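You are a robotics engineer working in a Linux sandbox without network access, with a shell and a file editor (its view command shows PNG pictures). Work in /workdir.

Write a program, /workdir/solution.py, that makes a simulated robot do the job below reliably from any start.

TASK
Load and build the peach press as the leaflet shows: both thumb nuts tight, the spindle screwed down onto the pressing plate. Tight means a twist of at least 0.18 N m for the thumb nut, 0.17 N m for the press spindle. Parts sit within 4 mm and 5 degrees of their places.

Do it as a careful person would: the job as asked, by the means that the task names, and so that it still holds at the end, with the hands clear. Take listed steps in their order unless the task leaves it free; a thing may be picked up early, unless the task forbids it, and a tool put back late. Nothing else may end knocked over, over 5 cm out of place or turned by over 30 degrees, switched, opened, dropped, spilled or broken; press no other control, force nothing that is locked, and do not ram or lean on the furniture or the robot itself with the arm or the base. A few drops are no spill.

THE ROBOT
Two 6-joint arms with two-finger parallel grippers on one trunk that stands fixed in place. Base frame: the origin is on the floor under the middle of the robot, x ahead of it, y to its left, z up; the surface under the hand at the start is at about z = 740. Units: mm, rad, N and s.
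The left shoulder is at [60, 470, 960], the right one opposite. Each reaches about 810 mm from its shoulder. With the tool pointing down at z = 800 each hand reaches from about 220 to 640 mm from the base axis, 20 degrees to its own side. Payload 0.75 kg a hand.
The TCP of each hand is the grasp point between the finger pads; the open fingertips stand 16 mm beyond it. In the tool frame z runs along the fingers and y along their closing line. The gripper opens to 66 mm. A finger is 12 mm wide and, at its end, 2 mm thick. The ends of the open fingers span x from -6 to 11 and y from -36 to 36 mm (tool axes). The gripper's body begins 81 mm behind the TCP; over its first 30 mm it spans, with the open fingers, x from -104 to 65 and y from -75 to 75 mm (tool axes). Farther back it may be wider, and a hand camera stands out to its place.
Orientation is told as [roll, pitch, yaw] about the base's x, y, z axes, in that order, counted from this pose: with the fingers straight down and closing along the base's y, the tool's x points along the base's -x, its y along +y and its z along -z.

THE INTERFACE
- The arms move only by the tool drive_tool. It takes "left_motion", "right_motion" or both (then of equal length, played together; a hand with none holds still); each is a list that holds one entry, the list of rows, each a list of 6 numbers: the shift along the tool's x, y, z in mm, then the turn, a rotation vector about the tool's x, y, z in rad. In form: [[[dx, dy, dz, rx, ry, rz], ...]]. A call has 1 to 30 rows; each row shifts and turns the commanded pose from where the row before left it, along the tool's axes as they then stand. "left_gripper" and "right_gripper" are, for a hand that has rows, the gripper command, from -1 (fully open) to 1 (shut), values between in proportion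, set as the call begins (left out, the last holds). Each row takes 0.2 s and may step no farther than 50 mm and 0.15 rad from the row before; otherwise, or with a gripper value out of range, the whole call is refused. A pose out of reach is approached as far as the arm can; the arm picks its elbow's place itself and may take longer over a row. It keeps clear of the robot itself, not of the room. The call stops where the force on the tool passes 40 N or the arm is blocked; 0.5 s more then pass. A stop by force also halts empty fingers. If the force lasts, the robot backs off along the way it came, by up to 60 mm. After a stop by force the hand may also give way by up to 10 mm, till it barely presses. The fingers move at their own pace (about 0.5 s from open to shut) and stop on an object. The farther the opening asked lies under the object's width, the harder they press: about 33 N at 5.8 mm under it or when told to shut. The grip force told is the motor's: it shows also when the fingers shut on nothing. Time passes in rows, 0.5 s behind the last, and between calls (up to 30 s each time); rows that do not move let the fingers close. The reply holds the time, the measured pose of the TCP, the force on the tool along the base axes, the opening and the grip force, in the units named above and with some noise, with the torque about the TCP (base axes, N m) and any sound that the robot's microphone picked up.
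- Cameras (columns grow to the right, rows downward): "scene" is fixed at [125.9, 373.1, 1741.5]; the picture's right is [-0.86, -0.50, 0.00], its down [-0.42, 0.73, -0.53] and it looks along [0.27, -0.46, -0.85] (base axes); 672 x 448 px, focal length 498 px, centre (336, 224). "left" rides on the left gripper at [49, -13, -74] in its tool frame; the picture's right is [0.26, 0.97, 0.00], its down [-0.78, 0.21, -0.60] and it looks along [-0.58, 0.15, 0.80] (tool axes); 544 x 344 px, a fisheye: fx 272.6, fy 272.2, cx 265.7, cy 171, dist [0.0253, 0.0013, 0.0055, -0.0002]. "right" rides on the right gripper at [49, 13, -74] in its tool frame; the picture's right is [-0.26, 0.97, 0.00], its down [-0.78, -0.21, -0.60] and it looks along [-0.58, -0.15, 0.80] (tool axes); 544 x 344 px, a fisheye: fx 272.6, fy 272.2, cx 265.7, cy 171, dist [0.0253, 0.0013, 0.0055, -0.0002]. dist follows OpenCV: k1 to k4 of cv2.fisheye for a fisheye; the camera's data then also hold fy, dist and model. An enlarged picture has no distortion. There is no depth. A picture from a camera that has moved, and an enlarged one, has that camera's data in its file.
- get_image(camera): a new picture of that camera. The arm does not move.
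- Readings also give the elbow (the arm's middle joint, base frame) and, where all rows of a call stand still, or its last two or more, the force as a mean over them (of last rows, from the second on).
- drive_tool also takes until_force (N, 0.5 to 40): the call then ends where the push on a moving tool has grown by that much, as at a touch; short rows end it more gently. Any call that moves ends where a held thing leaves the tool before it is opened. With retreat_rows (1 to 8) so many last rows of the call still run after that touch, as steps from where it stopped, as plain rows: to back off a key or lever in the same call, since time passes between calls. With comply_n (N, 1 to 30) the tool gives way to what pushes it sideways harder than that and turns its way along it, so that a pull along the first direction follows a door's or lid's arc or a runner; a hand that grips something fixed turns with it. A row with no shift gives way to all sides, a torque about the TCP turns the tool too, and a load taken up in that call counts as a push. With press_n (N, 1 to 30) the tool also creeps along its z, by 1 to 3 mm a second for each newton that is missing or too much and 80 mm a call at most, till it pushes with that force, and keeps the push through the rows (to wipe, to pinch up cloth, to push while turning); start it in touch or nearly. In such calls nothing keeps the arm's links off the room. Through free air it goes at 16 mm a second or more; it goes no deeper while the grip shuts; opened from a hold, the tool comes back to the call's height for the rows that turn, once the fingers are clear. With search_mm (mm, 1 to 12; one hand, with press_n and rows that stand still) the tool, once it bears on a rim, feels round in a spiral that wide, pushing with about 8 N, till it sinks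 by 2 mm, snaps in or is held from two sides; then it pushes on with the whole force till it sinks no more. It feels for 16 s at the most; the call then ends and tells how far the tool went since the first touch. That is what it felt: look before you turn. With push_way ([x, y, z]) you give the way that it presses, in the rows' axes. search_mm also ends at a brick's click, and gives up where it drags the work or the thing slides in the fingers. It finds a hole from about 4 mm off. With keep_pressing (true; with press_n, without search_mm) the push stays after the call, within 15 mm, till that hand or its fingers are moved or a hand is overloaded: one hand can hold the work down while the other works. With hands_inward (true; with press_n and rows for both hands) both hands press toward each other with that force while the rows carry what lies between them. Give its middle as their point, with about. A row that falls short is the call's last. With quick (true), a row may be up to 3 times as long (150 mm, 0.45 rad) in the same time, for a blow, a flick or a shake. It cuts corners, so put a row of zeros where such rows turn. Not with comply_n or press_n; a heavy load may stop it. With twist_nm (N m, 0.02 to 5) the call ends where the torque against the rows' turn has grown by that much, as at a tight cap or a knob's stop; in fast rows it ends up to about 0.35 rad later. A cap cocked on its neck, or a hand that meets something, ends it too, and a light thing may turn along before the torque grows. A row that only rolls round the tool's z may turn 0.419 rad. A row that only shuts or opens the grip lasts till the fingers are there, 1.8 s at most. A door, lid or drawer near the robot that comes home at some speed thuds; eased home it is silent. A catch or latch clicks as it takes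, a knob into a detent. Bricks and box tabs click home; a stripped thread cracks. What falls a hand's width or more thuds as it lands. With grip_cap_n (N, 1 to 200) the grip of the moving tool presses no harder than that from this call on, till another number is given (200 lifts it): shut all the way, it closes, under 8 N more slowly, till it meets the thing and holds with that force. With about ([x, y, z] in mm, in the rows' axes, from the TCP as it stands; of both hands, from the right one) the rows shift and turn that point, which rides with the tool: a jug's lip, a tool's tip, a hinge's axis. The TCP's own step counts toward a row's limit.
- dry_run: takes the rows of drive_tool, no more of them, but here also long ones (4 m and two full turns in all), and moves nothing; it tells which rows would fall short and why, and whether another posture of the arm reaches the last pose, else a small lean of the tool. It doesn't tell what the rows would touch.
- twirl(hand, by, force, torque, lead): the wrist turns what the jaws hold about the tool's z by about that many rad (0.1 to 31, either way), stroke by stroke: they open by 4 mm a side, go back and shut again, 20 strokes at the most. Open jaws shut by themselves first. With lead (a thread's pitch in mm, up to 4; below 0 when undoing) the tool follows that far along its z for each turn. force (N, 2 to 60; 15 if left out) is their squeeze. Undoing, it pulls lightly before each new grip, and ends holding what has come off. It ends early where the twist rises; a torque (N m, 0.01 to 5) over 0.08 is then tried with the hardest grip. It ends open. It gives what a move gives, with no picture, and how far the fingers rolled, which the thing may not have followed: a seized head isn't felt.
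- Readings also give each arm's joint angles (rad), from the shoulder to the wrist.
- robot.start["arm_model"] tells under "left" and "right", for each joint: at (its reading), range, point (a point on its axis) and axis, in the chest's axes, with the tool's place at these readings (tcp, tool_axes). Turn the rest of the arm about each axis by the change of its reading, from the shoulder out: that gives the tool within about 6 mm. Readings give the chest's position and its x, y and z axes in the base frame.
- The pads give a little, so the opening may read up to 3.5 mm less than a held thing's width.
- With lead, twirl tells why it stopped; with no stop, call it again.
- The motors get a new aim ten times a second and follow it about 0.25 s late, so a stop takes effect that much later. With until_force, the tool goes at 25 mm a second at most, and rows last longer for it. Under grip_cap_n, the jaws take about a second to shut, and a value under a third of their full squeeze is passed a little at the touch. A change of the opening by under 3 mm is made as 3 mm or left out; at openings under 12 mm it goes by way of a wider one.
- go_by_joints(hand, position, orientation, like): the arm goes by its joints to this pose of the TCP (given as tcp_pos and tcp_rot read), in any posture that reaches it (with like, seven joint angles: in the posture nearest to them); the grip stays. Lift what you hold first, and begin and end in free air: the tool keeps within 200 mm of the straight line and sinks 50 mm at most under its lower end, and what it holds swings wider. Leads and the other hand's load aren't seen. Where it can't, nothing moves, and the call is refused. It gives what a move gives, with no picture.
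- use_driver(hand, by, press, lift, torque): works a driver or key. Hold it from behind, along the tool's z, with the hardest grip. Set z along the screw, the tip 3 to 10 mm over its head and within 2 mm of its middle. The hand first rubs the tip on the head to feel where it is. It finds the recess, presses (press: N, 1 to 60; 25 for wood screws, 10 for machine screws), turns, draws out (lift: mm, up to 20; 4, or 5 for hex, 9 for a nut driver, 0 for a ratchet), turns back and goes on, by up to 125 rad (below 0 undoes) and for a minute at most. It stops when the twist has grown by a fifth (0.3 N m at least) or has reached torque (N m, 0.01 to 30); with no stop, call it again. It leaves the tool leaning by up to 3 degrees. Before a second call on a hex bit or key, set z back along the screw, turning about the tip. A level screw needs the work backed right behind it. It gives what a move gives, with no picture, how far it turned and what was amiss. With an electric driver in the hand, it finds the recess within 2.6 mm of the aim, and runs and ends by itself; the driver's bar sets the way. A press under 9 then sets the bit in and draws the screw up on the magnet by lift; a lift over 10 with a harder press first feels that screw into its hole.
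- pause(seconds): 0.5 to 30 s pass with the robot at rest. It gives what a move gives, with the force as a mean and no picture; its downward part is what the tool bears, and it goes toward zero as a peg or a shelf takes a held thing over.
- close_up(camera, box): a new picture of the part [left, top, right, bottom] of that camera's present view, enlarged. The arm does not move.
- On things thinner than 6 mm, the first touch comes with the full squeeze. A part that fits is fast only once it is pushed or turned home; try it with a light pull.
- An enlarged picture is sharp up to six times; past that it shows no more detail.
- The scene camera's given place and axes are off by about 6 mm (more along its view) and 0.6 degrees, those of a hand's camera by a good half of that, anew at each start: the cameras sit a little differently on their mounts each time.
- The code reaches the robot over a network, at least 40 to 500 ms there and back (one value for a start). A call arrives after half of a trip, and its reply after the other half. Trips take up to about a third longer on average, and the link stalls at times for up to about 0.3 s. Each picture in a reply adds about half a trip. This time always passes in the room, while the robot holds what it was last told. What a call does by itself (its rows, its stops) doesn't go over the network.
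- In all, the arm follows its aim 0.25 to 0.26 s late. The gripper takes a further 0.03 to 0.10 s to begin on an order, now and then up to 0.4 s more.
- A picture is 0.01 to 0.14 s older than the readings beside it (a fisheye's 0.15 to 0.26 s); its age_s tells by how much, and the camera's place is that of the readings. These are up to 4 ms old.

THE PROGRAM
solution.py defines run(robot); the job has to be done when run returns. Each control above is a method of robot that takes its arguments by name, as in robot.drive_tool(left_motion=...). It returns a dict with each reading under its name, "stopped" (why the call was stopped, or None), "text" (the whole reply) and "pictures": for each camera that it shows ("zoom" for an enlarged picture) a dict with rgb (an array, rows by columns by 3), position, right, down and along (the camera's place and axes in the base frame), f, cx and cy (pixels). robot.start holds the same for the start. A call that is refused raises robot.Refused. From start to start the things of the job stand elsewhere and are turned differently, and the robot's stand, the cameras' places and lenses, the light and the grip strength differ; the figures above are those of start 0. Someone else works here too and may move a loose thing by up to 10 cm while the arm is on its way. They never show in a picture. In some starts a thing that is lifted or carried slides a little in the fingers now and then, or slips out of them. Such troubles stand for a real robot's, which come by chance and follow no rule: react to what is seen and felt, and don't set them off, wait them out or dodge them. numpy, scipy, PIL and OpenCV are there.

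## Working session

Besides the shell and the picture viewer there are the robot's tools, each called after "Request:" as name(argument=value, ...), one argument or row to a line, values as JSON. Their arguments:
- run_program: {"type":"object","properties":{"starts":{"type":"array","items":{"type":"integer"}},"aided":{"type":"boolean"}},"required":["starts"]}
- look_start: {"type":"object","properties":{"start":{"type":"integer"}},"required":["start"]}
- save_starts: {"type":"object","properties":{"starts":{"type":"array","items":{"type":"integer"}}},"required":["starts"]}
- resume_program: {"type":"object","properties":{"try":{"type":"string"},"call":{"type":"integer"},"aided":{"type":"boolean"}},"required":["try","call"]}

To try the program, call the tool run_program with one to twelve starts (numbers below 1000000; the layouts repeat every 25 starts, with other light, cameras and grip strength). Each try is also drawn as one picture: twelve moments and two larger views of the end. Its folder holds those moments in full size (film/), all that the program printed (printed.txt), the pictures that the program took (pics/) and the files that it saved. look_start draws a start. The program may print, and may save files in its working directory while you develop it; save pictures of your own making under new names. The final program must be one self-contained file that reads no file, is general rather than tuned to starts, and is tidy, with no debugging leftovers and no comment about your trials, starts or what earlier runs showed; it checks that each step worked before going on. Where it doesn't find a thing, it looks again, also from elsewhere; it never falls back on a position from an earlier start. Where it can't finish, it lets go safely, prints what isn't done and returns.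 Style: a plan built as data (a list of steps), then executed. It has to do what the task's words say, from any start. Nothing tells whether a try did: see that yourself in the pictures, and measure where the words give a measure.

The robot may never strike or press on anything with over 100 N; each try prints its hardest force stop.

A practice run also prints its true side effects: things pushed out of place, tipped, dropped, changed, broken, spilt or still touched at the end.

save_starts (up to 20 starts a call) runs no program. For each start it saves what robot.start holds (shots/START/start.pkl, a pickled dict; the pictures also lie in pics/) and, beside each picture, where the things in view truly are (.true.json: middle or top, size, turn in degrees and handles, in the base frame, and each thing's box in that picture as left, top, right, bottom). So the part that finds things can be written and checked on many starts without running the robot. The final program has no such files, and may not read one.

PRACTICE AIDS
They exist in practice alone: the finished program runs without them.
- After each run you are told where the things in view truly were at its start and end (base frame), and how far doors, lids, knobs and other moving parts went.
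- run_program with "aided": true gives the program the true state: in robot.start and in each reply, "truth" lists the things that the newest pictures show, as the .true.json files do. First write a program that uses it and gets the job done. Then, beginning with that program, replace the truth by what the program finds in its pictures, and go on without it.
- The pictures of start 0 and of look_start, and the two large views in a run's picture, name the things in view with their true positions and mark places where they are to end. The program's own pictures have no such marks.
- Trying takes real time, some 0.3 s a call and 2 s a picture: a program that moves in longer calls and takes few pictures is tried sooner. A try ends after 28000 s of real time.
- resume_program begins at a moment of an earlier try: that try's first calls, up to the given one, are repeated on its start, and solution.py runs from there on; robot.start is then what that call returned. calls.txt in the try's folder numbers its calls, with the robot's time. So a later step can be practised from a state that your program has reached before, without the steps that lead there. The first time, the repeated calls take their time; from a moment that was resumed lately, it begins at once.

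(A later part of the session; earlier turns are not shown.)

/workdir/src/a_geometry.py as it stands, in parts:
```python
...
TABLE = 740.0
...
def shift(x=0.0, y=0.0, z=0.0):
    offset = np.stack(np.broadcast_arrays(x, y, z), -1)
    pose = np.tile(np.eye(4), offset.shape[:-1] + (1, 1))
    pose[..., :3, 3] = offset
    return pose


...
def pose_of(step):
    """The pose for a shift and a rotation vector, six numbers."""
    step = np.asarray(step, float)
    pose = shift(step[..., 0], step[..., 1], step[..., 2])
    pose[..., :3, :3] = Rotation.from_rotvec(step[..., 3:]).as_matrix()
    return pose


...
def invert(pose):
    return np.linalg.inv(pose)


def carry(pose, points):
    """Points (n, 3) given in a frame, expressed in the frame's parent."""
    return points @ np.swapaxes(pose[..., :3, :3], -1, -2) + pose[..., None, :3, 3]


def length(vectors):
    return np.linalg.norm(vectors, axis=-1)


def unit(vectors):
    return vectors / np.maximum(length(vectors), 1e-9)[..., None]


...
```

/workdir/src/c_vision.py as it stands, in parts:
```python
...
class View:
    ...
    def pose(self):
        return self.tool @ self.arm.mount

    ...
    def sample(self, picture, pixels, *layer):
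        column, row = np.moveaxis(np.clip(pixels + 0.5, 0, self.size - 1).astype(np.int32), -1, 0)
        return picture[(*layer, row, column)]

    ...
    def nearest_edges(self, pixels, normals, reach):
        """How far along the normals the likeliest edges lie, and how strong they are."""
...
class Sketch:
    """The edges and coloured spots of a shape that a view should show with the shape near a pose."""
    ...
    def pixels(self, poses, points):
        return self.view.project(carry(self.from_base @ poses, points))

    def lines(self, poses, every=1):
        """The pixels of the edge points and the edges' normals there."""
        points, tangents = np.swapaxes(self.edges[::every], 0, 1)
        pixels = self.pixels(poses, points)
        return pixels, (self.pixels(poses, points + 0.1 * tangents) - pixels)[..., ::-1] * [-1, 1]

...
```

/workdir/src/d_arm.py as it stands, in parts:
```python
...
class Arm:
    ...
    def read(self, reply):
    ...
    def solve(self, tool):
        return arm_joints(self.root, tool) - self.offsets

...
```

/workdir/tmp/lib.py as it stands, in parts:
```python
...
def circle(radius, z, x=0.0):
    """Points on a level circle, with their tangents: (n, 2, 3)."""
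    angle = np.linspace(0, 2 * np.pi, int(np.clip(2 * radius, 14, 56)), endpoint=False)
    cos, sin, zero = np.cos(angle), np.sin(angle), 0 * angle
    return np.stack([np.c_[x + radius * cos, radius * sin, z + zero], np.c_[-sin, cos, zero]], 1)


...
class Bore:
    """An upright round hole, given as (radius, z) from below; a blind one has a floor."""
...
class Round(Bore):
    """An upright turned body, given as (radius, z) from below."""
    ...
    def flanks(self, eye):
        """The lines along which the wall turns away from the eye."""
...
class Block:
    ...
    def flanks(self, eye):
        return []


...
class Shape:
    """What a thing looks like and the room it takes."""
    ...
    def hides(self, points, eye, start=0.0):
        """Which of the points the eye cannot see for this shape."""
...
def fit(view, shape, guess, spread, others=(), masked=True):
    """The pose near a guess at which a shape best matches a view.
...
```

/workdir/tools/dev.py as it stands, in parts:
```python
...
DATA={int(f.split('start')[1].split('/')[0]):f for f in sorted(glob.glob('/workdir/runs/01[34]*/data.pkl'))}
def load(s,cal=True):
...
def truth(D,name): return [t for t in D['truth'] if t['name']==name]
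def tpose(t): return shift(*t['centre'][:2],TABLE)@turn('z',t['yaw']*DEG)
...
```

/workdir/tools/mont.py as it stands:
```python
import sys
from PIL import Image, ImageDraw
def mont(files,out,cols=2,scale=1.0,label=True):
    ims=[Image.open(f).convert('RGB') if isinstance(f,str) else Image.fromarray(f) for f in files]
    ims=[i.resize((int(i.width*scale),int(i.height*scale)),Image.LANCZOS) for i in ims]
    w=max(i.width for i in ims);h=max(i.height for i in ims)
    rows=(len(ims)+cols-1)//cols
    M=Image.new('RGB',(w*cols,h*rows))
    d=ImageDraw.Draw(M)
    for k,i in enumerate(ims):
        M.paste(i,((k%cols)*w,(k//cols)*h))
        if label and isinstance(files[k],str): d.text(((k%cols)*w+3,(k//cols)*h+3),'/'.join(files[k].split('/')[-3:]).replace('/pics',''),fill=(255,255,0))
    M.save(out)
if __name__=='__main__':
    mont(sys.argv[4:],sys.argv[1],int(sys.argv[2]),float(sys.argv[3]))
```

```bash
cd /workdir && cat src/d_arm.py src/e_room.py tools/dev.py tools/build.py
```

```text
# ---------------------------------------------------------------- the arms

OPEN = 66.0
FRICTION_BAND = np.array([0.2, 1.0, 0.5, 0.25, 0.3, 0.3]) * DEG
SAG = np.array([0.0, 0.8, 0.3, 0.0, 0.0, 0.0]) * DEG
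ERROR_SIZES = np.array([np.array([1.2, 0.4, 0.4, 3.0, 1.6, 2.0]) * DEG,
                        [5.0, 2.0, 1.0, 0.4 * DEG, 0.4 * DEG, 0.0],
                        [3.0, 3.0, 3.5, 0.25 * DEG, 0.25 * DEG, 0.25 * DEG]])


def camera_pose(picture):
    pose = shift(*picture['position'])
    axes = np.array([picture['right'], picture['down'], picture['along']], float).T
    pose[:3, :3] = Rotation.from_matrix(axes).as_matrix()
    return pose


class Arm:
    """One arm with its gripper and camera. Joints are as read, poses are the calibrated ones."""

    def __init__(self, robot, side):
        self.robot, self.side, self.shoulder = robot, side, SHOULDERS[side]
        self.lens = robot.start['pictures'][side]
        self.root = self.given_root = shift(*self.shoulder)
        self.offsets = np.zeros(6)
        self.read(robot.start)
        self.given_mount = invert(self.tool()) @ camera_pose(self.lens)
        self.mount, self.mount_doubt = self.given_mount, 6.0
        self.table_colour = None
        self.aim = self.joints
        self.aim_known = False
        # How far the aim has to run ahead to move each joint down (row 0) or up (row 1).
        self.lead = np.array([-FRICTION_BAND, FRICTION_BAND]) - SAG

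    def read(self, reply):
        tool = shift(*reply[self.side + '_tcp_pos'])
        tool[:3, :3] = Rotation.from_euler('xyz', reply[self.side + '_tcp_rot']).as_matrix()
        self.joints = arm_joints(self.given_root, tool @ DOWN)
        self.opening = reply[self.side + '_opening']
        self.force = np.array(reply[self.side + '_ft_force'])
        self.torque = np.array(reply[self.side + '_ft_torque'])
        return reply

    def frames(self, joints):
        return arm_frames(self.root, joints + self.offsets)

    def tool(self, joints=None):
        return self.frames(self.joints if joints is None else joints)[1]

    def solve(self, tool):
        return arm_joints(self.root, tool) - self.offsets

    def correct(self, errors):
        """Takes on errors of the joints, the shoulder and the camera's mount, in units of ERROR_SIZES."""
        joints, root, mount = np.reshape(errors, (3, 6)) * ERROR_SIZES
        self.offsets, self.root = joints, self.given_root @ pose_of(root)
        self.mount = shift(*mount[:3]) @ self.given_mount @ pose_of(np.r_[0, 0, 0, mount[3:]])

    def take_aim(self):
        """Makes the commanded pose known again. The hand has to be in free air."""
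        self.aim = self.joints + self.lead.mean(0)
        tool = arm_frames(self.given_root, self.aim)[1]
        angles = Rotation.from_matrix((tool @ DOWN)[:3, :3]).as_euler('xyz')
        self.read(self.robot.go_by_joints(hand=self.side, position=tool[:3, 3].tolist(),
                                          orientation=angles.tolist()))
        self.aim_known = True

    def drive(self, aims, **options):
        """Commands one row for each set of joint angles; tells whether all of them ran."""
        for first in range(0, len(aims), 30):
            batch = np.vstack([self.aim, aims[first:first + 30]])
            tools = arm_frames(self.given_root, batch)[1]
            rows = np.round(step_of(invert(tools[:-1]) @ tools[1:]), 7).tolist()
            reply = self.read(self.robot.drive_tool(**{self.side + '_motion': [rows]}, **options))
            self.aim = batch[-1]
            if reply['stopped'] or any('out of reach' in key for key in reply):
                self.aim, self.aim_known = self.joints, False
                return False
        return True

    def follow(self, path, pace=30.0, **options):
        """Runs through joint angles at about `pace` mm a row, leading each joint by its friction."""
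        path = np.vstack([self.joints, path])
        moving = np.clip(np.diff(path, axis=0) / (0.05 * DEG), -1, 1)
        aims = np.vstack([self.aim, path[1:] + self.lead.mean(0) + moving * np.diff(self.lead, axis=0) / 2])
        tools = arm_frames(self.given_root, aims)[1]
        steps = step_of(invert(tools[:-1]) @ tools[1:])
        spent = np.cumsum(np.r_[0, np.maximum(length(steps[:, :3]), 300 * length(steps[:, 3:])) + 1e-6])
        marks = np.linspace(0, spent[-1], int(spent[-1] / pace) + 2)[1:]
        rows = np.stack([np.interp(marks, spent, column) for column in aims.T], -1)
        if not self.drive(np.vstack([rows, rows[-1]]), **options):
            return False
        sliding = (np.abs(moving[-1]) == 1) & (np.abs(path[-1] - path[len(path) * 2 // 3 - 1]) > FRICTION_BAND)
        change = self.aim - self.joints - np.where(moving[-1] > 0, self.lead[1], self.lead[0])
        self.lead += np.where(sliding, np.clip(change, -FRICTION_BAND, FRICTION_BAND), 0)
        return True

    def straight(self, goal, pace=15.0, **options):
        """Moves the tool along a straight line."""
        step = step_of(invert(self.tool()) @ goal)
        count = int(max(length(step[:3]), 200 * length(step[3:])) / 10) + 1
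        return self.follow(self.solve(between(self.tool(), goal, count)), pace, **options)

    def settle(self, goal, held=np.eye(4), across=0.5, upright=1.0, angle=0.7 * DEG, tries=12):
        """Brings a frame that rides with the tool to the goal by short pulses against the friction."""
        scale = np.array([across, across, upright, angle, angle, angle])

        def miss(joints):
            now = self.tool(joints) @ held
            return np.concatenate([goal[:3, 3] - now[..., :3, 3], step_of(goal @ invert(now))[..., 3:]], -1) / scale

        for _ in range(tries):
            error = miss(self.joints)
            if max(length(error[:2]), abs(error[2]), length(error[3:])) < 1:
                return True
            slope = (error - miss(self.joints + 1e-4 * np.eye(6))).T / 1e-4
            wanted = np.linalg.solve(slope.T @ slope + np.eye(6) / (0.7 * DEG) ** 2, slope.T @ error)
            wanted += np.linalg.solve(slope.T @ slope + np.eye(6) / (0.7 * DEG) ** 2, slope.T @ (error - slope @ wanted))
            pulsed = np.abs(wanted) * length(slope.T) > 0.3
            before, way, index = self.joints, (wanted > 0).astype(int), np.arange(6)
            peak = before + np.where(pulsed, wanted + self.lead[way, index], self.lead.mean(0))
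            if not self.drive(np.array([peak, peak, before + wanted * pulsed + self.lead.mean(0)])):
                return False
            stuck = (self.joints - before) / wanted < 0.25
            learnt = peak - self.joints + np.sign(wanted) * stuck * 0.15 * FRICTION_BAND
            self.lead[way, index] += pulsed * 0.8 * (learnt - self.lead[way, index])
            band = np.clip(np.diff(self.lead, axis=0)[0] / 2, 0.4 * FRICTION_BAND, 2.2 * FRICTION_BAND)
            self.lead = self.lead.mean(0) + np.array([-band, band])
        return False


# ---------------------------------------------------------------- room to move

def hand_spheres(opening):
    """Spheres (x, y, z, radius) that fill the gripper, in the tool's frame."""
    spheres = [(0, 0, z, 33) for z in (-140, -170, -200)] + [(x, 0, -108, 32) for x in (-20, -60, -97)]
    spheres += [(x, y, -114, 24) for x in (-102, -84) for y in (-13, 13)]
    spheres += [(x, y, -83, 15) for x in (-9, 9) for y in range(-66, 67, 22)]
    spheres += [(48, y, -82, 20) for y in (-18, 0, 18)]
    for z, low, high, thick in ((14.5, -3, 8, 3), (11, -4.5, 9.5, 4.5), (6, -6, 11, 6.5), (0, -8, 13, 9), (-9, -12, 16, 13),
                                (-19, -16, 19, 18), (-31, -21, 22, 22), (-45, -27, 27, 27), (-60, -27, 27, 28)):
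        spheres += [(x, side * (opening + thick) / 2, z, thick / 2) for side in (-1, 1)
                    for x in (low + thick / 2, (low + high) / 2, high - thick / 2)]
    return np.array(spheres, float)


FOREARM_SPHERES = np.array([(0, 0, z, 34) for z in range(60, 301, 40)], float)


class Room:
    """The table and all that is known to stand on it."""

    def __init__(self):
        self.things = []
        self.front, self.right = 300.0, -610.0
        self.floor = TABLE + 285

    def gaps(self, centres, radii, ignore=()):
        """For stacks of spheres, the least distance to the table, the wall and the things."""
        least = (np.minimum(centres[..., 2] - self.floor, centres[..., 1] - self.right + 20) - radii).min(-1)
        for thing in self.things:
            if thing not in ignore and thing.pose is not None:
                near = length(centres - thing.middle) - radii < thing.shape.radius + 40
                gap = np.full(near.shape, 40.0)
                gap[near] = thing.shape.distance(carry(invert(thing.pose), centres[near])) - (radii + 0 * near)[near]
                least = np.minimum(least, gap.min(-1))
        return np.minimum(least, 40.0)

    def clearance(self, arm, joints, opening=OPEN, ignore=(), load=None):
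        """The least distance from the arm, and from the points of its load, to anything else."""
        elbow, tool = arm.frames(joints)
        hand = hand_spheres(opening)
        if load is not None:
            hand = np.vstack([hand, np.c_[load, np.zeros(len(load))]])
        centres = np.concatenate([carry(tool, hand[:, :3]), carry(elbow, FOREARM_SPHERES[:, :3])], -2)
        return self.gaps(centres, np.r_[hand[:, 3], FOREARM_SPHERES[:, 3]], ignore)

    def route(self, arm, start, goal, **hand):
        """A way through the joint angles, raised at the shoulder by as much as it takes to be clear."""
        share = np.linspace(0, 1, 41)[:, None]
        ends = self.clearance(arm, np.array([start, goal]), **hand) - 2
        needed = np.minimum(22, np.minimum(ends[0] + 120 * share[:, 0], ends[1] + 120 * (1 - share[:, 0])))
        for lift in np.array([0, 4, 8, 13, 20, 30, 42, 56]) * DEG:
            for first in (0.0, 0.15) if lift else (0.0,):
                progress = np.clip((share - first) / (1 - 2 * first), 0, 1)
                path = start + (goal - start) * (3 - 2 * progress) * progress ** 2
                path[:, 1:2] -= lift * np.sin(np.pi / 2 * np.minimum(4 * np.minimum(share, 1 - share), 1))
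                if path[:, 1].min() > JOINT_LOW[1] and (self.clearance(arm, path, **hand) >= needed).all():
                    return path[1:]
        return None

import sys,glob,pickle,time,types
sys.path.insert(0,'/workdir/tools')
from build import source
from mont import mont
open('/workdir/tmp/lib.py','w').write(source());sys.path.insert(0,'/workdir/tmp')
from lib import *
np.set_printoptions(precision=2,suppress=True,linewidth=200)
DATA={int(f.split('start')[1].split('/')[0]):f for f in sorted(glob.glob('/workdir/runs/01[34]*/data.pkl'))}
def load(s,cal=True):
    D=pickle.load(open(DATA[s],'rb'));st=dict(D['start']);st['pictures']=D['lens'];rb=types.SimpleNamespace(start=st)
    arms={k:Arm(rb,k) for k in SHOULDERS};V=[]
    for sh in D['shots'][1:]:
        p=dict(sh['pic']);p['rgb']=cv2.imdecode(p['png'],1);a=arms[sh['side']];a.opening=sh['opening'];v=View(p,a);v.tag=sh['tag'];v.info=sh;V.append(v)
    for a in arms.values():
        a.table_colour=np.median(np.vstack([v.colours[60:300:4,100:440:4].reshape(-1,3) for v in V if v.arm is a and v.tag=='survey']),0)
    if cal:
        C=pickle.load(open(f'/workdir/tmp/cal{s}.pkl','rb'))
        for k,a in arms.items():a.correct(C[k]);a.mount_doubt=1.
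        D['base']=C['base']
    return D,arms,V
def truth(D,name): return [t for t in D['truth'] if t['name']==name]
def tpose(t): return shift(*t['centre'][:2],TABLE)@turn('z',t['yaw']*DEG)
def draw(v,shape,pose,s=1,others=(),masked=True,im=None,col=(255,0,255)):
    if im is None: im=cv2.resize(v.rgb,None,fx=s,fy=s,interpolation=cv2.INTER_CUBIC)
    k=Sketch(v,shape,pose,others,masked)
    for u,w in k.pixels(pose,k.edges[:,0]):
        if abs(u)<2000 and abs(w)<2000: cv2.circle(im,(int(((u+.5)*s-.5)*16),int(((w+.5)*s-.5)*16)),18,col,-1,cv2.LINE_AA,4)
    return im
import sys,glob,re
def source(extra=()):
    R=lambda f:open('/workdir/src/'+f).read()
    files=sorted(f.split('/')[-1] for f in glob.glob('/workdir/src/*.py'))
    s=''.join(R(f) for f in files if f not in('b_parts.py','c_colours.py'))
    s=s.replace('#SHAPES\n',R('b_parts.py')).replace('#COLOURS\n',R('c_colours.py'))
    s=re.sub(r'\n{4,}','\n\n\n',s).rstrip('\n')+'\n'
    return s+''.join('\n\n'+open(f).read() for f in extra)
if __name__=='__main__':
    s=source(sys.argv[1:]);compile(s,'solution.py','exec');open('/workdir/solution.py','w').write(s)
```

```bash
cd /workdir && cat exp/e10.py tmp/t2.py tmp/t3.py; cat tools/layouts.py; cat shots/0/pics/*scene*.true.json | head -c 5000
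```

```text
import pickle
NAMES={'press base':BASE,'juice pan':PAN,'drain plate':DRAIN,'peach ring':RING,'divider plate':DIVIDER,'press sleeve':SLEEVE,'pressing plate':PRESSER,'cross bar':BAR,'thumb nut':NUT,'press spindle':SPINDLE,'fruit dish':DISH,'plate board':BOARD,'spindle rest':REST,'leaflet':LEAFLET}
def fisheye(lens,xy):
    r=length(xy)+1e-9;t=np.arctan(r);k=lens['dist'];td=t*(1+k[0]*t**2+k[1]*t**4+k[2]*t**6+k[3]*t**8)
    return xy*(td/r)[...,None]*[lens['f'],lens['fy']]+[lens['cx'],lens['cy']]
def run(robot):
    L=[];T={};arms={s:Arm(robot,s) for s in SHOULDERS};room=Room();rng=np.random.default_rng(1)
    def note(r):
        t=r.get('truth');t=t['things'] if isinstance(t,dict) else t
        for x in t or []:T[x['name'],tuple(x['centre'])]=x
    def shot(a,tag,box,**k):
        r=robot.close_up(camera=a if a=='scene' else a.side,box=[int(b) for b in box]);note(r);p=dict(r['pictures']['zoom'])
        p['png']=cv2.imencode('.png',p.pop('rgb'))[1];L.append(dict(tag=tag,side=a if a=='scene' else a.side,pic=p,opening=None if a=='scene' else a.opening,**k))
    def aimbox(a,X,rad):
        Y=carry(invert(a.tool()@a.mount),np.array([X]))[0];c=Y[:2]/Y[2];w=rad*length(Y)/Y[2]**2
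        b=np.clip(fisheye(a.lens,np.array([c-w,c+w])),0,[544,344]).ravel();b[2:]=np.maximum(b[2:],b[:2]+20);return b
    def go(a,q,**k):
        if not a.aim_known:a.take_aim()
        p=room.route(a,a.joints,q,**k)
        if p is None:print('no route');return False
        return a.follow(p,40)
    def at(a,az,r,z,tilt,spin=0):
        s=1 if a.side=='right' else -1;az=az*DEG*s
        return a.solve(shift(a.shoulder[0]+r*np.cos(az),a.shoulder[1]+r*np.sin(az),z)@pointing(az,tilt*DEG,spin*s))
    note(robot.start)
    room.floor=TABLE+230
    for a in arms.values(): go(a,at(a,10,330,1080,0))
    shot('scene','scene',[0,0,672,448])
    for a in arms.values():
        for x,y,t in((380,430,-8),(520,400,15),(500,130,15),(380,150,-8)):
            go(a,a.solve(shift(x,y*np.sign(a.shoulder[1]),1090)@pointing(0,t*DEG)));shot(a,'survey',[116,0,416,110])
        go(a,a.solve(shift(400,300*np.sign(a.shoulder[1]),1060)@pointing(0,-12*DEG)))
        for g in(-1,.5):
            a.drive(np.array([a.aim]*5),**{a.side+'_gripper':g});shot(a,'fingers',[130,70,400,300])
        a.drive(np.array([a.aim]*3),**{a.side+'_gripper':-1});go(a,at(a,10,330,1080,0))
    things=[]
    for t in T.values():
        c=t['centre'];sh=NAMES[t['name']];P=shift(c[0],c[1],TABLE)@turn('z',t['yaw']*DEG)
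        if sh is LEAFLET:P=P@shift(y=-96)
        if sh is SPINDLE: sh=Shape([Round((50,0),(50,55))])
        things.append(Thing(t['name'],sh,P@sh.rest))
    if not any(t.name=='leaflet' for t in things):things.append(Thing('leaflet',Shape([Block((-400,0,-150),(400,297,0))]),shift(610,0,TABLE)@turn('z',-np.pi/2)@LEAFLET.rest))
    room.things=things;room.floor=TABLE
    base=[t for t in things if t.name=='press base'][0];X=base.pose[:3,3]+[0,0,40]
    for a in arms.values():
        az,tilt,spin,d=grid(np.arange(-180,180,20)*DEG,np.arange(0,66,13)*DEG,np.arange(-180,180,45)*DEG,[230,300,380,460,560])
        R=pointing(az,tilt,spin);sight=R[:,:3,:3]@[-np.sin(.16),0,np.cos(.16)];R[:,:3,3]=X-sight*d[:,None]-R[:,:3,:3]@a.mount[:3,3]
        Q=a.solve(R);ok=(joint_margin(Q)>.05)&(R[:,2,3]>1030)&(Q[:,4]>.4);Q,d=Q[ok],d[ok];ok=room.clearance(a,Q)>35;Q,d=Q[ok],d[ok]
        W=np.array([1,2,1.5,.7,1,.5]);pick=[d.argmin()]
        for i in range(7):pick.append((length((Q[:,None]-Q[pick])*W).min(1)/d**1.5).argmax())
        for i in sorted(pick,key=lambda i:Q[i,5]):
            if go(a,Q[i]):shot(a,'base',aimbox(a,X,150))
        for t in things:
            near=min(arms.values(),key=lambda b:length(b.shoulder-t.middle))
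            if t.name in('leaflet','plate board','fruit dish') or (near is not a and t is not base):continue
            n=400;X2=t.middle;az=heading(X2-a.shoulder)+rng.uniform(-.7,.7,n);R=pointing(az,rng.uniform(0,.8,n),rng.choice([0,0,1.5,-1.5,2.8,-2.8],n))
            R[:,:3,3]=X2-R[:,:3,2]*(45+t.shape.radius*1.1);Q=a.solve(R);ok=(joint_margin(Q)>.05);Q=Q[ok]
            Q=Q[room.clearance(a,Q)>33] if len(Q) else Q
            if len(Q) and go(a,Q[0]):shot(a,'close',aimbox(a,X2,t.shape.radius*1.15+22),name=t.name,centre=X2)
            else:print('no look',t.name)
        go(a,at(a,10,330,1080,0))
    pickle.dump(dict(shots=L,truth=list(T.values()),start={k:v for k,v in robot.start.items() if k!='pictures'},lens={s:{k:v for k,v in robot.start['pictures'][s].items() if k!='rgb'} for s in arms}),open('data.pkl','wb'))
exec(open('/workdir/tools/dev.py').read())
for s in map(int,sys.argv[1:]):
    D,arms,V=load(s,False);G=tpose(truth(D,'press base')[0]);M=[]
    for v in V:
        if v.tag!='base' and v.info.get('name')!='press base':continue
        d=length(v.pose[:3,3]-G[:3,3]);f=fit(v,BASE,G,[d*.05]*3+[.05]*3);M.append((v.arm.side,v.joints,invert(v.pose)@f.pose,f.edges,v.tag))
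    pickle.dump(M,open(f'/workdir/tmp/sight{s}.pkl','wb'))
exec(open('/workdir/tools/dev.py').read())
for s in sorted(DATA):
    D,arms,V=load(s,False);G=tpose(truth(D,'press base')[0]);M=pickle.load(open(f'/workdir/tmp/sight{s}.pkl','rb'))
    sig=np.array([.4]*3+[.1*DEG]*3)
    def res(x,tag='base'):
        B=G@shift(x[36],x[37])@turn('z',x[38]/100);o=[]
        for i,(k,a) in enumerate(arms.items()):
            a.correct(x[18*i:18*i+18])
            m=[m for m in M if m[0]==k and m[3]>.6 and m[4]==tag]
            if m:o.append((step_of(invert(B)@a.tool(np.array([u[1] for u in m]))@a.mount@np.array([u[2] for u in m]))/sig).ravel())
        return np.r_[np.concatenate(o+[[]]),x[:36],x[36:]/.4]
    r=least_squares(res,np.zeros(39),loss='soft_l1',f_scale=2);e=res(r.x)[:-39].reshape(-1,6);c=res(r.x,'close')[:-39].reshape(-1,6)
    print(s,'rms',np.sqrt((e**2).mean(0))*[.4,.4,.4,.1,.1,.1],'close',(c[:,:3]*.4).ravel())
    C={k:r.x[18*i:18*i+18] for i,k in enumerate(arms)};C['base']=G@shift(*r.x[36:38])@turn('z',r.x[38]/100);pickle.dump(C,open(f'/workdir/tmp/cal{s}.pkl','wb'))
ims=[]
for s in(3,13):
  D,arms,V=load(s)
  for v in V:
    if v.tag=='fingers' and (s==3 or v.opening<40 or v.arm.side=='left'):
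        im=np.uint8(255*(v.rgb/255.)**.5)
        for sd in(1,-1):
            for u,w in v.project(carry(invert(v.arm.mount),FINGER_CORNERS*[1,sd,1]+[0,sd*v.opening/2,0])):cv2.circle(im,(int(u),int(w)),2,(255,0,255),-1)
        ims.append(im)
mont(ims[:6],'tmp/m.png',3,1)
import json,glob,numpy as np
def layout(s):
    T={}
    for f in sorted(glob.glob(f'/workdir/shots/{s}/pics/*.true.json')):
        for t in json.load(open(f))['things']:
            k=(t['name'],tuple(t['centre']));T[k]=t
    return list(T.values())
if __name__=='__main__':
  for s in range(20):
    o=[]
    for t in layout(s):
        c=np.array(t['centre']);dl=np.hypot(c[0]-60,c[1]-470);dr=np.hypot(c[0]-60,c[1]+470)
        n=t['name'].replace('press ','').replace('thumb ','').replace('peach ','').replace(' plate','').replace('juice ','').replace('cross ','')
        if n in('fruit dish','plate board'):continue
        if n=='base':
            a=np.radians(t['yaw']);u=78*np.array([np.cos(a),np.sin(a)]);P=[c[:2]+u,c[:2]-u]
            o.insert(0,f"BASE({c[0]:.0f},{c[1]:.0f},{t['yaw']:.0f}) L{dl:.0f} R{dr:.0f} posts "+' '.join(f"L{np.hypot(p[0]-60,p[1]-470):.0f}/R{np.hypot(p[0]-60,p[1]+470):.0f}" for p in P)+'\n   ')
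        else:o.append(f"{n}{'L' if dl<dr else 'R'}{min(dl,dr):.0f}"+(f"/{max(dl,dr):.0f}" if max(dl,dr)<740 else ''))
    print(s,' '.join(o))
{"time_s": 0.0, "things": [{"name": "press base", "centre": [418.0, -176.0, 811.0], "size": [200.0, 130.0, 143.0], "yaw": 6.0, "tilt": 0, "foot_top_z": [740.0, 883.0], "box": [294, 194, 395, 265]}, {"name": "juice pan", "centre": [427.0, 89.0, 753.0], "size": [112.0, 112.0, 27.0], "yaw": -103.0, "tilt": 0, "foot_top_z": [740.0, 767.0], "box": [251, 289, 299, 340]}, {"name": "drain plate", "centre": [681.0, 151.0, 764.0], "size": [56.0, 56.0, 8.0], "yaw": -122.0, "tilt": 0, "foot_top_z": [760.0, 768.0], "box": [151, 269, 178, 294]}, {"name": "press sleeve", "centre": [486.0, 281.0, 773.0], "size": [65.0, 65.0, 66.0], "yaw": 105.0, "tilt": 0, "foot_top_z": [740.0, 806.0], "box": [175, 357, 217, 401]}, {"name": "peach ring", "centre": [375.0, -426.0, 752.0], "size": [52.0, 52.0, 16.0], "yaw": -87.0, "tilt": 0, "foot_top_z": [744.0, 760.0], "box": [398, 151, 419, 170]}, {"name": "divider plate", "centre": [725.0, 224.0, 762.0], "size": [56.0, 56.0, 5.0], "yaw": -122.0, "tilt": 0, "foot_top_z": [760.0, 765.0], "box": [112, 287, 139, 312]}, {"name": "peach ring", "centre": [379.0, -502.0, 752.0], "size": [52.0, 52.0, 16.0], "yaw": -87.0, "tilt": 0, "foot_top_z": [744.0, 760.0], "box": [409, 131, 429, 149]}, {"name": "pressing plate", "centre": [636.0, 79.0, 779.0], "size": [56.0, 56.0, 38.0], "yaw": -122.0, "tilt": 0, "foot_top_z": [760.0, 798.0], "box": [189, 253, 215, 277]}, {"name": "cross bar", "centre": [523.0, -391.0, 752.0], "size": [188.0, 30.0, 16.0], "yaw": 16.0, "tilt": 2, "foot_top_z": [740.0, 764.0], "box": [314, 133, 388, 161]}, {"name": "thumb nut", "centre": [508.0, -296.0, 748.0], "size": [30.0, 30.0, 17.0], "yaw": 1.0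, "tilt": 0, "foot_top_z": [740.0, 757.0], "box": [331, 169, 343, 181]}, {"name": "press spindle", "centre": [729.0, -533.0, 756.0], "size": [50.0, 50.0, 78.0], "yaw": 26.0, "tilt": 71, "foot_top_z": [712.0, 801.0], "box": [303, 68, 326, 96]}, {"name": "fruit dish", "centre": [377.0, -464.0, 744.0], "size": [160.0, 90.0, 8.0], "yaw": -87.0, "tilt": 0, "foot_top_z": [740.0, 748.0], "box": [387, 126, 439, 179]}, {"name": "spindle rest", "centre": [593.0, -490.0, 760.0], "size": [260.0, 50.0, 40.0], "yaw": -95.0, "tilt": 0, "foot_top_z": [740.0, 780.0], "box": [310, 75, 380, 150]}, {"name": "plate board", "centre": [681.0, 151.0, 750.0], "size": [250.0, 80.0, 20.0], "yaw": -122.0, "tilt": 0, "foot_top_z": [740.0, 760.0], "box": [105, 247, 227, 327]}]}
```

View /workdir/start0/pics/000_scene.png

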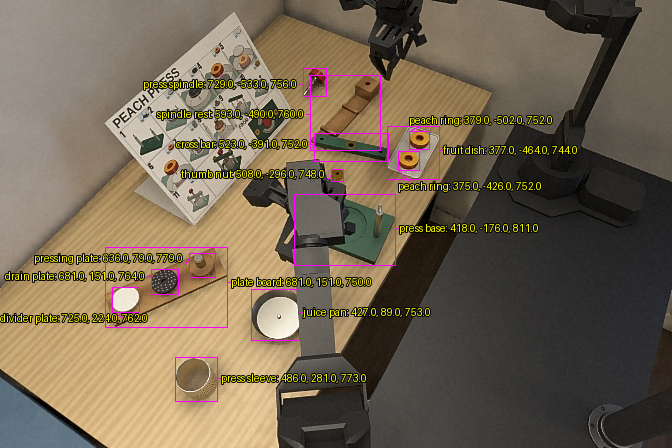

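```bash
cd /workdir && cat > tmp/t6.py <<'E'
exec(open('/workdir/tools/dev.py').read())
name=sys.argv[1];ims=[]
for s in sorted(DATA):
    D,arms,V=load(s)
    for v in V:
        if v.tag=='close' and v.info['name']==name:
            im=v.rgb.copy();cv2.putText(im,str(s),(5,25),0,.8,(255,0,255),2);ims.append(im)
mont(ims[:12],'tmp/m.png',4,float(sys.argv[2]))
E
python tmp/t6.py "press spindle" 0.8; cat tools/mont.py
```

```text
import sys
from PIL import Image, ImageDraw
def mont(files,out,cols=2,scale=1.0,label=True):
    ims=[Image.open(f).convert('RGB') if isinstance(f,str) else Image.fromarray(f) for f in files]
    ims=[i.resize((int(i.width*scale),int(i.height*scale)),Image.LANCZOS) for i in ims]
    w=max(i.width for i in ims);h=max(i.height for i in ims)
    rows=(len(ims)+cols-1)//cols
    M=Image.new('RGB',(w*cols,h*rows))
    d=ImageDraw.Draw(M)
    for k,i in enumerate(ims):
        M.paste(i,((k%cols)*w,(k//cols)*h))
        if label and isinstance(files[k],str): d.text(((k%cols)*w+3,(k//cols)*h+3),'/'.join(files[k].split('/')[-3:]).replace('/pics',''),fill=(255,255,0))
    M.save(out)
if __name__=='__main__':
    mont(sys.argv[4:],sys.argv[1],int(sys.argv[2]),float(sys.argv[3]))
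```

View /workdir/tmp/m.png

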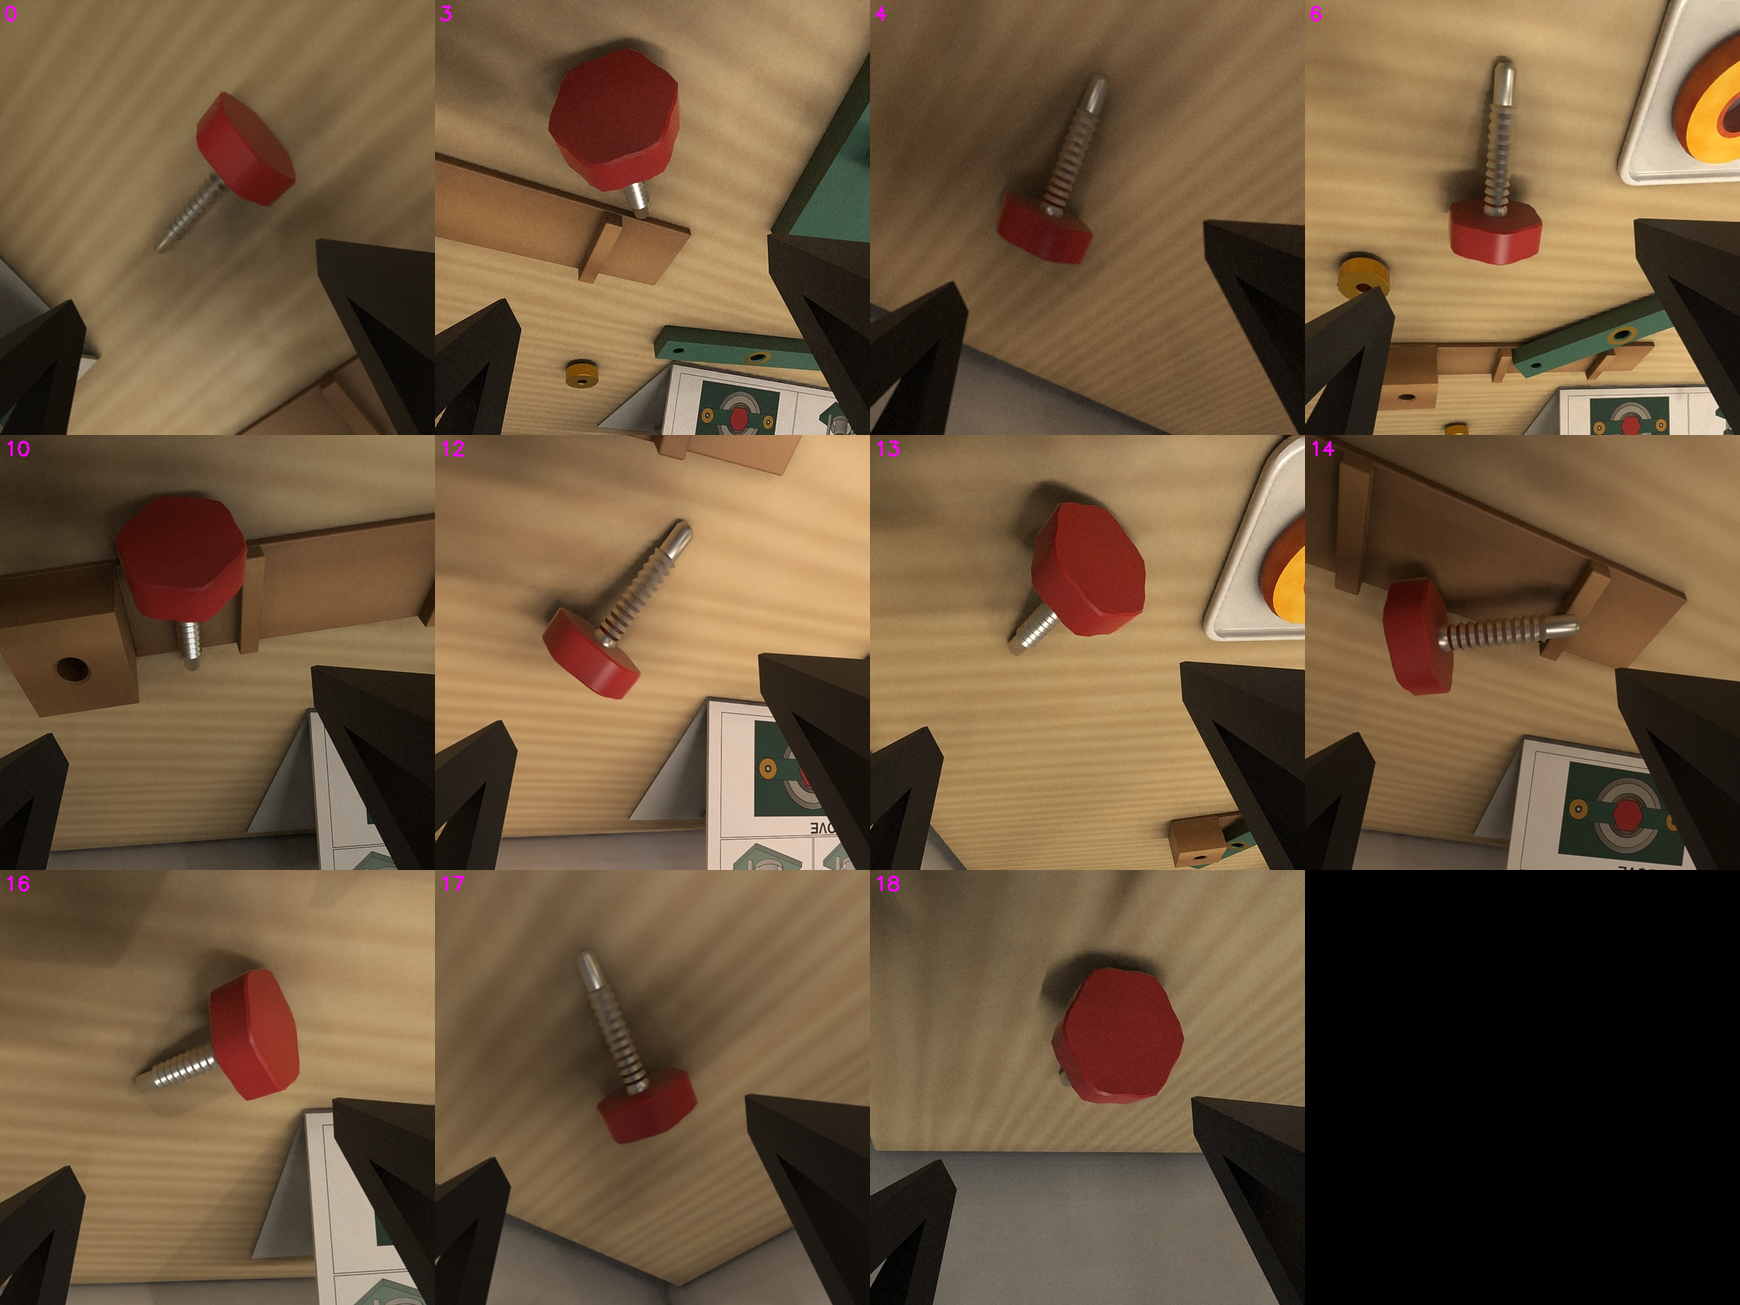

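```bash
cd /workdir && python tmp/t6.py "cross bar" 0.62 && cp tmp/m.png tmp/m2.png && python tmp/t6.py "thumb nut" 0.5
```

```text
(no output)
```

View /workdir/tmp/m2.png

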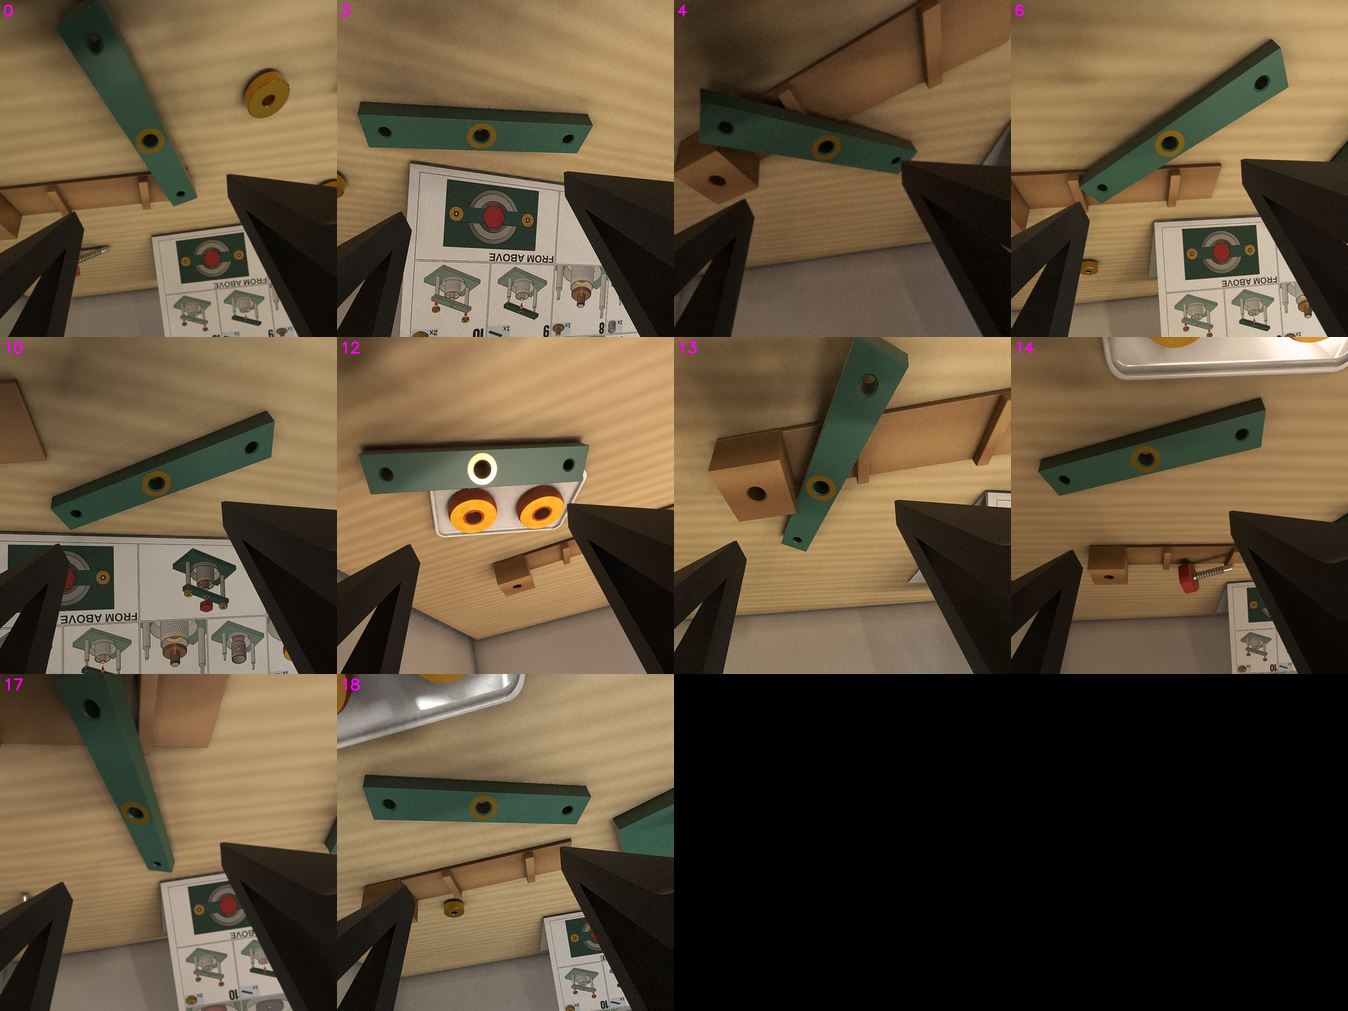

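View /workdir/tmp/m.png

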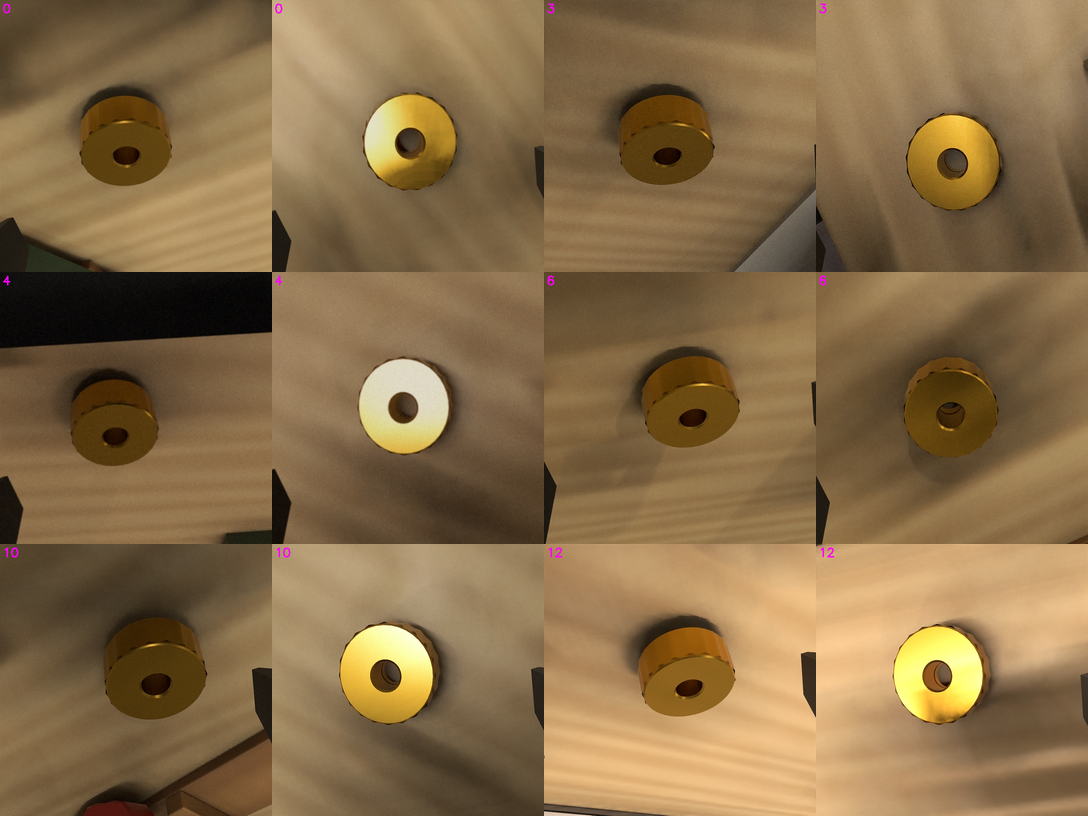

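```bash
cd /workdir && cat > tools/metro2.py <<'E'
exec(open('/workdir/tools/dev.py').read())
ALL={s:load(s) for s in sorted(DATA)}
def closes(name):
    for s,(D,arms,V) in ALL.items():
        for v in V:
            if v.tag=='close' and v.info['name']==name:
                t=min(truth(D,name),key=lambda t:length(np.array(t['centre'][:2])-v.info['centre'][:2]))
                yield s,v,t
def metro(make,p0,items,spread,sig=None,reaches=(6,4,3,2.5,2.5)):
    """items: [view,pose]; p0 dict of free parameters"""
    keys=list(p0);p=np.array([p0[k] for k in keys],float);p00=p.copy();spread=np.array(spread,float)
    sig=np.array([(sig or {}).get(k,2.) for k in keys])
    mk=lambda p:make(**dict(zip(keys,p)))
    steps=[np.zeros(6) for _ in items]
    def posed(i,st):
        piv=shift(*items[i][1][:3,3]);return piv@pose_of(st*spread)@invert(piv)@items[i][1]
    def alledges(sh,eye): return np.vstack([sh.creases]+[l for so in sh.solids for l in so.flanks(eye)])
    for reach in reaches:
        sh=mk(p);shs=[mk(p+1e-4*e) for e in np.eye(len(p))];data=[]
        for i,(v,_) in enumerate(items):
            P=posed(i,steps[i]);eye=carry(invert(P),v.pose[None,:3,3])[0];E=alledges(sh,eye);Es=[alledges(x,eye) for x in shs]
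            dE=np.array([(e[:,0]-E[:,0])/1e-4 if e.shape==E.shape else 0*E[:,0] for e in Es])
            k=Sketch(v,sh,P);vis=~sh.hides(E[:,0],eye,.4)&v.sample(v.free,k.pixels(P,E[:,0]));k.edges=E[vis];dE=dE[:,vis]
            px,n=k.lines(P);n=unit(n);off,st=v.nearest_edges(px,n,reach);data.append((k,dE,px+off[:,None]*n,n,np.sqrt(np.clip((st-.008)/.06,0,1))))
        pl=p.copy()
        for _ in range(5):
            N=len(p)+6*len(items);H=np.eye(N);g=np.r_[(p-p00)/sig**2,np.concatenate(steps)];H[:len(p),:len(p)]=np.diag(1/sig**2);R=[]
            for i,(k,dE,found,n,w) in enumerate(data):
                f=lambda st,pp:((k.pixels(posed(i,st),k.edges[:,0]+np.tensordot(pp-pl,dE,1))-found)*n).sum(-1)*w
                r=f(steps[i],p);J=np.array([(f(steps[i],p+1e-3*e)-r)/1e-3 for e in np.eye(len(p))]+[(f(steps[i]+1e-3*e,p)-r)/1e-3 for e in np.eye(6)])
                W=J*.5/(1+(r/.8)**2);ix=np.r_[np.arange(len(p)),len(p)+6*i+np.arange(6)];H[np.ix_(ix,ix)]+=W@J.T;g[ix]+=W@r;R.append(r[w>.5])
            d=np.linalg.solve(H,g);p=p-d[:len(p)];steps=[s-d[len(p)+6*i:len(p)+6*i+6] for i,s in enumerate(steps)]
    sd=np.sqrt(np.diag(np.linalg.inv(H)))[:len(p)]
    print(' '.join(f'{k}={a:.2f}({b:.2f})' for k,a,b in zip(keys,p,sd)),'| med',np.median(np.abs(np.concatenate(R))).round(2),'dz',np.mean([s[2]*spread[2] for s in steps]).round(2))
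    return mk(p),[posed(i,s) for i,s in enumerate(steps)]
def crop(v,sh,P,size=420,masked=True):
    k=Sketch(v,sh,P,masked=masked);px=k.pixels(P,k.edges[:,0]);c=(px.min(0)+px.max(0))/2;r=(px.max(0)-px.min(0)).max()*.58;s=size/2/r
    im=cv2.warpAffine(v.rgb,np.array([[s,0,size/2-s*c[0]],[0,s,size/2-s*c[1]]]),(size,size),flags=cv2.INTER_CUBIC);im=np.uint8(255*(im/255.)**.75)
    for u,w in (px-c)*s+size/2: cv2.circle(im,(int(u*16),int(w*16)),16,(255,0,255),-1,cv2.LINE_AA,4)
    return im
E
cat > tmp/t7.py <<'E'
exec(open('/workdir/tools/metro2.py').read())
ims=[]
def go(name,make,p0,z,flat=True,sp=[3,3,.5,.003,.003,.003],show=(0,1),**k):
    sh=make(**p0);items=[]
    for s,v,t in closes(name):
        if t['tilt']>0:continue
        f=fit(v,sh,tpose(t)@shift(z=z),[2,2,.5,.003,.003,.01])
        if f.edges>.35:items.append([v,f.pose@shift(z=TABLE+z-f.pose[2,3])])
    print(name,len(items),end=' ')
    sh,P=metro(make,p0,items,sp,**k)
    for i in show:ims.append(crop(items[i][0],sh,P[i],340))
go('cross bar',lambda hr,br,bo,h,w,l:Shape([Block((-l,-w,0),(l,w,h),[Bore((hr,h),x=x) for x in(-78,78)]+[Bore((br,h))])],[circle(bo,h)]),dict(hr=5.3,br=7,bo=12,h=15.9,w=15,l=94),0,sp=[3,3,.5,.003,.003,.02])
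go('thumb nut',lambda r,z0,hr,rt,z1:Shape([Round((8,0),(8,z0)),Round((r,z0),(r,z1),(rt,17),bores=[Bore((hr,17))])]),dict(r=14.8,z0=5.5,hr=4.6,rt=14.2,z1=16.2),0)
go('juice pan',lambda r0,r1,h,rf,zf,ri,pr,ph:Shape([Round((r0,0),(r1,h),bores=[Bore((rf,zf),(ri,h),blind=True)]),Round((pr,zf),(pr,ph-2),(2.5,ph))]),dict(r0=46.5,r1=56,h=27,rf=46,zf=5,ri=54.5,pr=4,ph=12),0)
go('drain plate',lambda r,h,hr:Shape([Round((r,0),(r,h),bores=[Bore((4.6,h-1.2),(hr,h))])]),dict(r=27.9,h=8,hr=5.8),20)
go('divider plate',lambda r,h,rt:Shape([Round((r,0),(r,h-1),(rt,h))]),dict(r=27.9,h=5,rt=27.2),20)
go('pressing plate',lambda r,h,kr,kh,cr,ch:Shape([Round((r,0),(r,h)),Round((kr,h),(kr,kh)),Round((cr,kh),(cr,ch))]),dict(r=27.9,h=7,kr=11.1,kh=36,cr=9.1,ch=37.5),20)
go('press sleeve',lambda r,h,ri:Shape([Round((r,0),(r,h),bores=[Bore((ri,0),(ri,h))])]),dict(r=32.5,h=66,ri=29.5),0)
go('peach ring',lambda r,rf,hr,rr:Shape([Round((rf,0),(r,8),(rf,16),bores=[Bore((hr,16))])],[circle(rr,16)]),dict(r=26.1,rf=24.6,hr=9.1,rr=11.6),4)
mont(ims,'tmp/m.png',4,1)
E
time python tmp/t7.py
```

```text
cross bar 4 hr=5.41(0.10) br=7.51(0.12) bo=12.38(0.09) h=15.74(0.15) w=14.90(0.07) l=93.78(0.15) | med 0.22 dz 0.06
thumb nut 20 r=14.79(0.02) z0=5.89(0.05) hr=4.33(0.02) rt=14.79(0.02) z1=17.06(0.03) | med 0.39 dz 0.05
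juice pan 11 r0=46.50(2.00) r1=55.03(0.30) h=27.97(0.94) rf=46.66(0.26) zf=4.81(1.06) ri=54.97(0.30) pr=3.94(0.04) ph=11.58(1.03) | med 0.26 dz 0.0
drain plate 11 r=28.05(0.05) h=7.27(0.22) hr=5.75(0.03) | med 0.22 dz -0.02
divider plate 11 r=28.02(0.04) h=5.00(2.00) rt=27.08(0.04) | med 0.3 dz -0.04
pressing plate 11 r=28.15(0.04) h=5.22(0.13) kr=11.05(0.02) kh=34.17(0.14) cr=8.79(0.03) ch=36.96(0.15) | med 0.23 dz 0.01
press sleeve 11 r=32.51(0.04) h=65.31(0.09) ri=29.41(0.04) | med 0.64 dz 0.0
peach ring 21 r=26.17(0.03) rf=24.48(0.02) hr=8.94(0.02) rr=11.45(0.02) | med 0.21 dz 0.02
real	0m34.990s
user	0m30.334s
sys	0m5.244s
```

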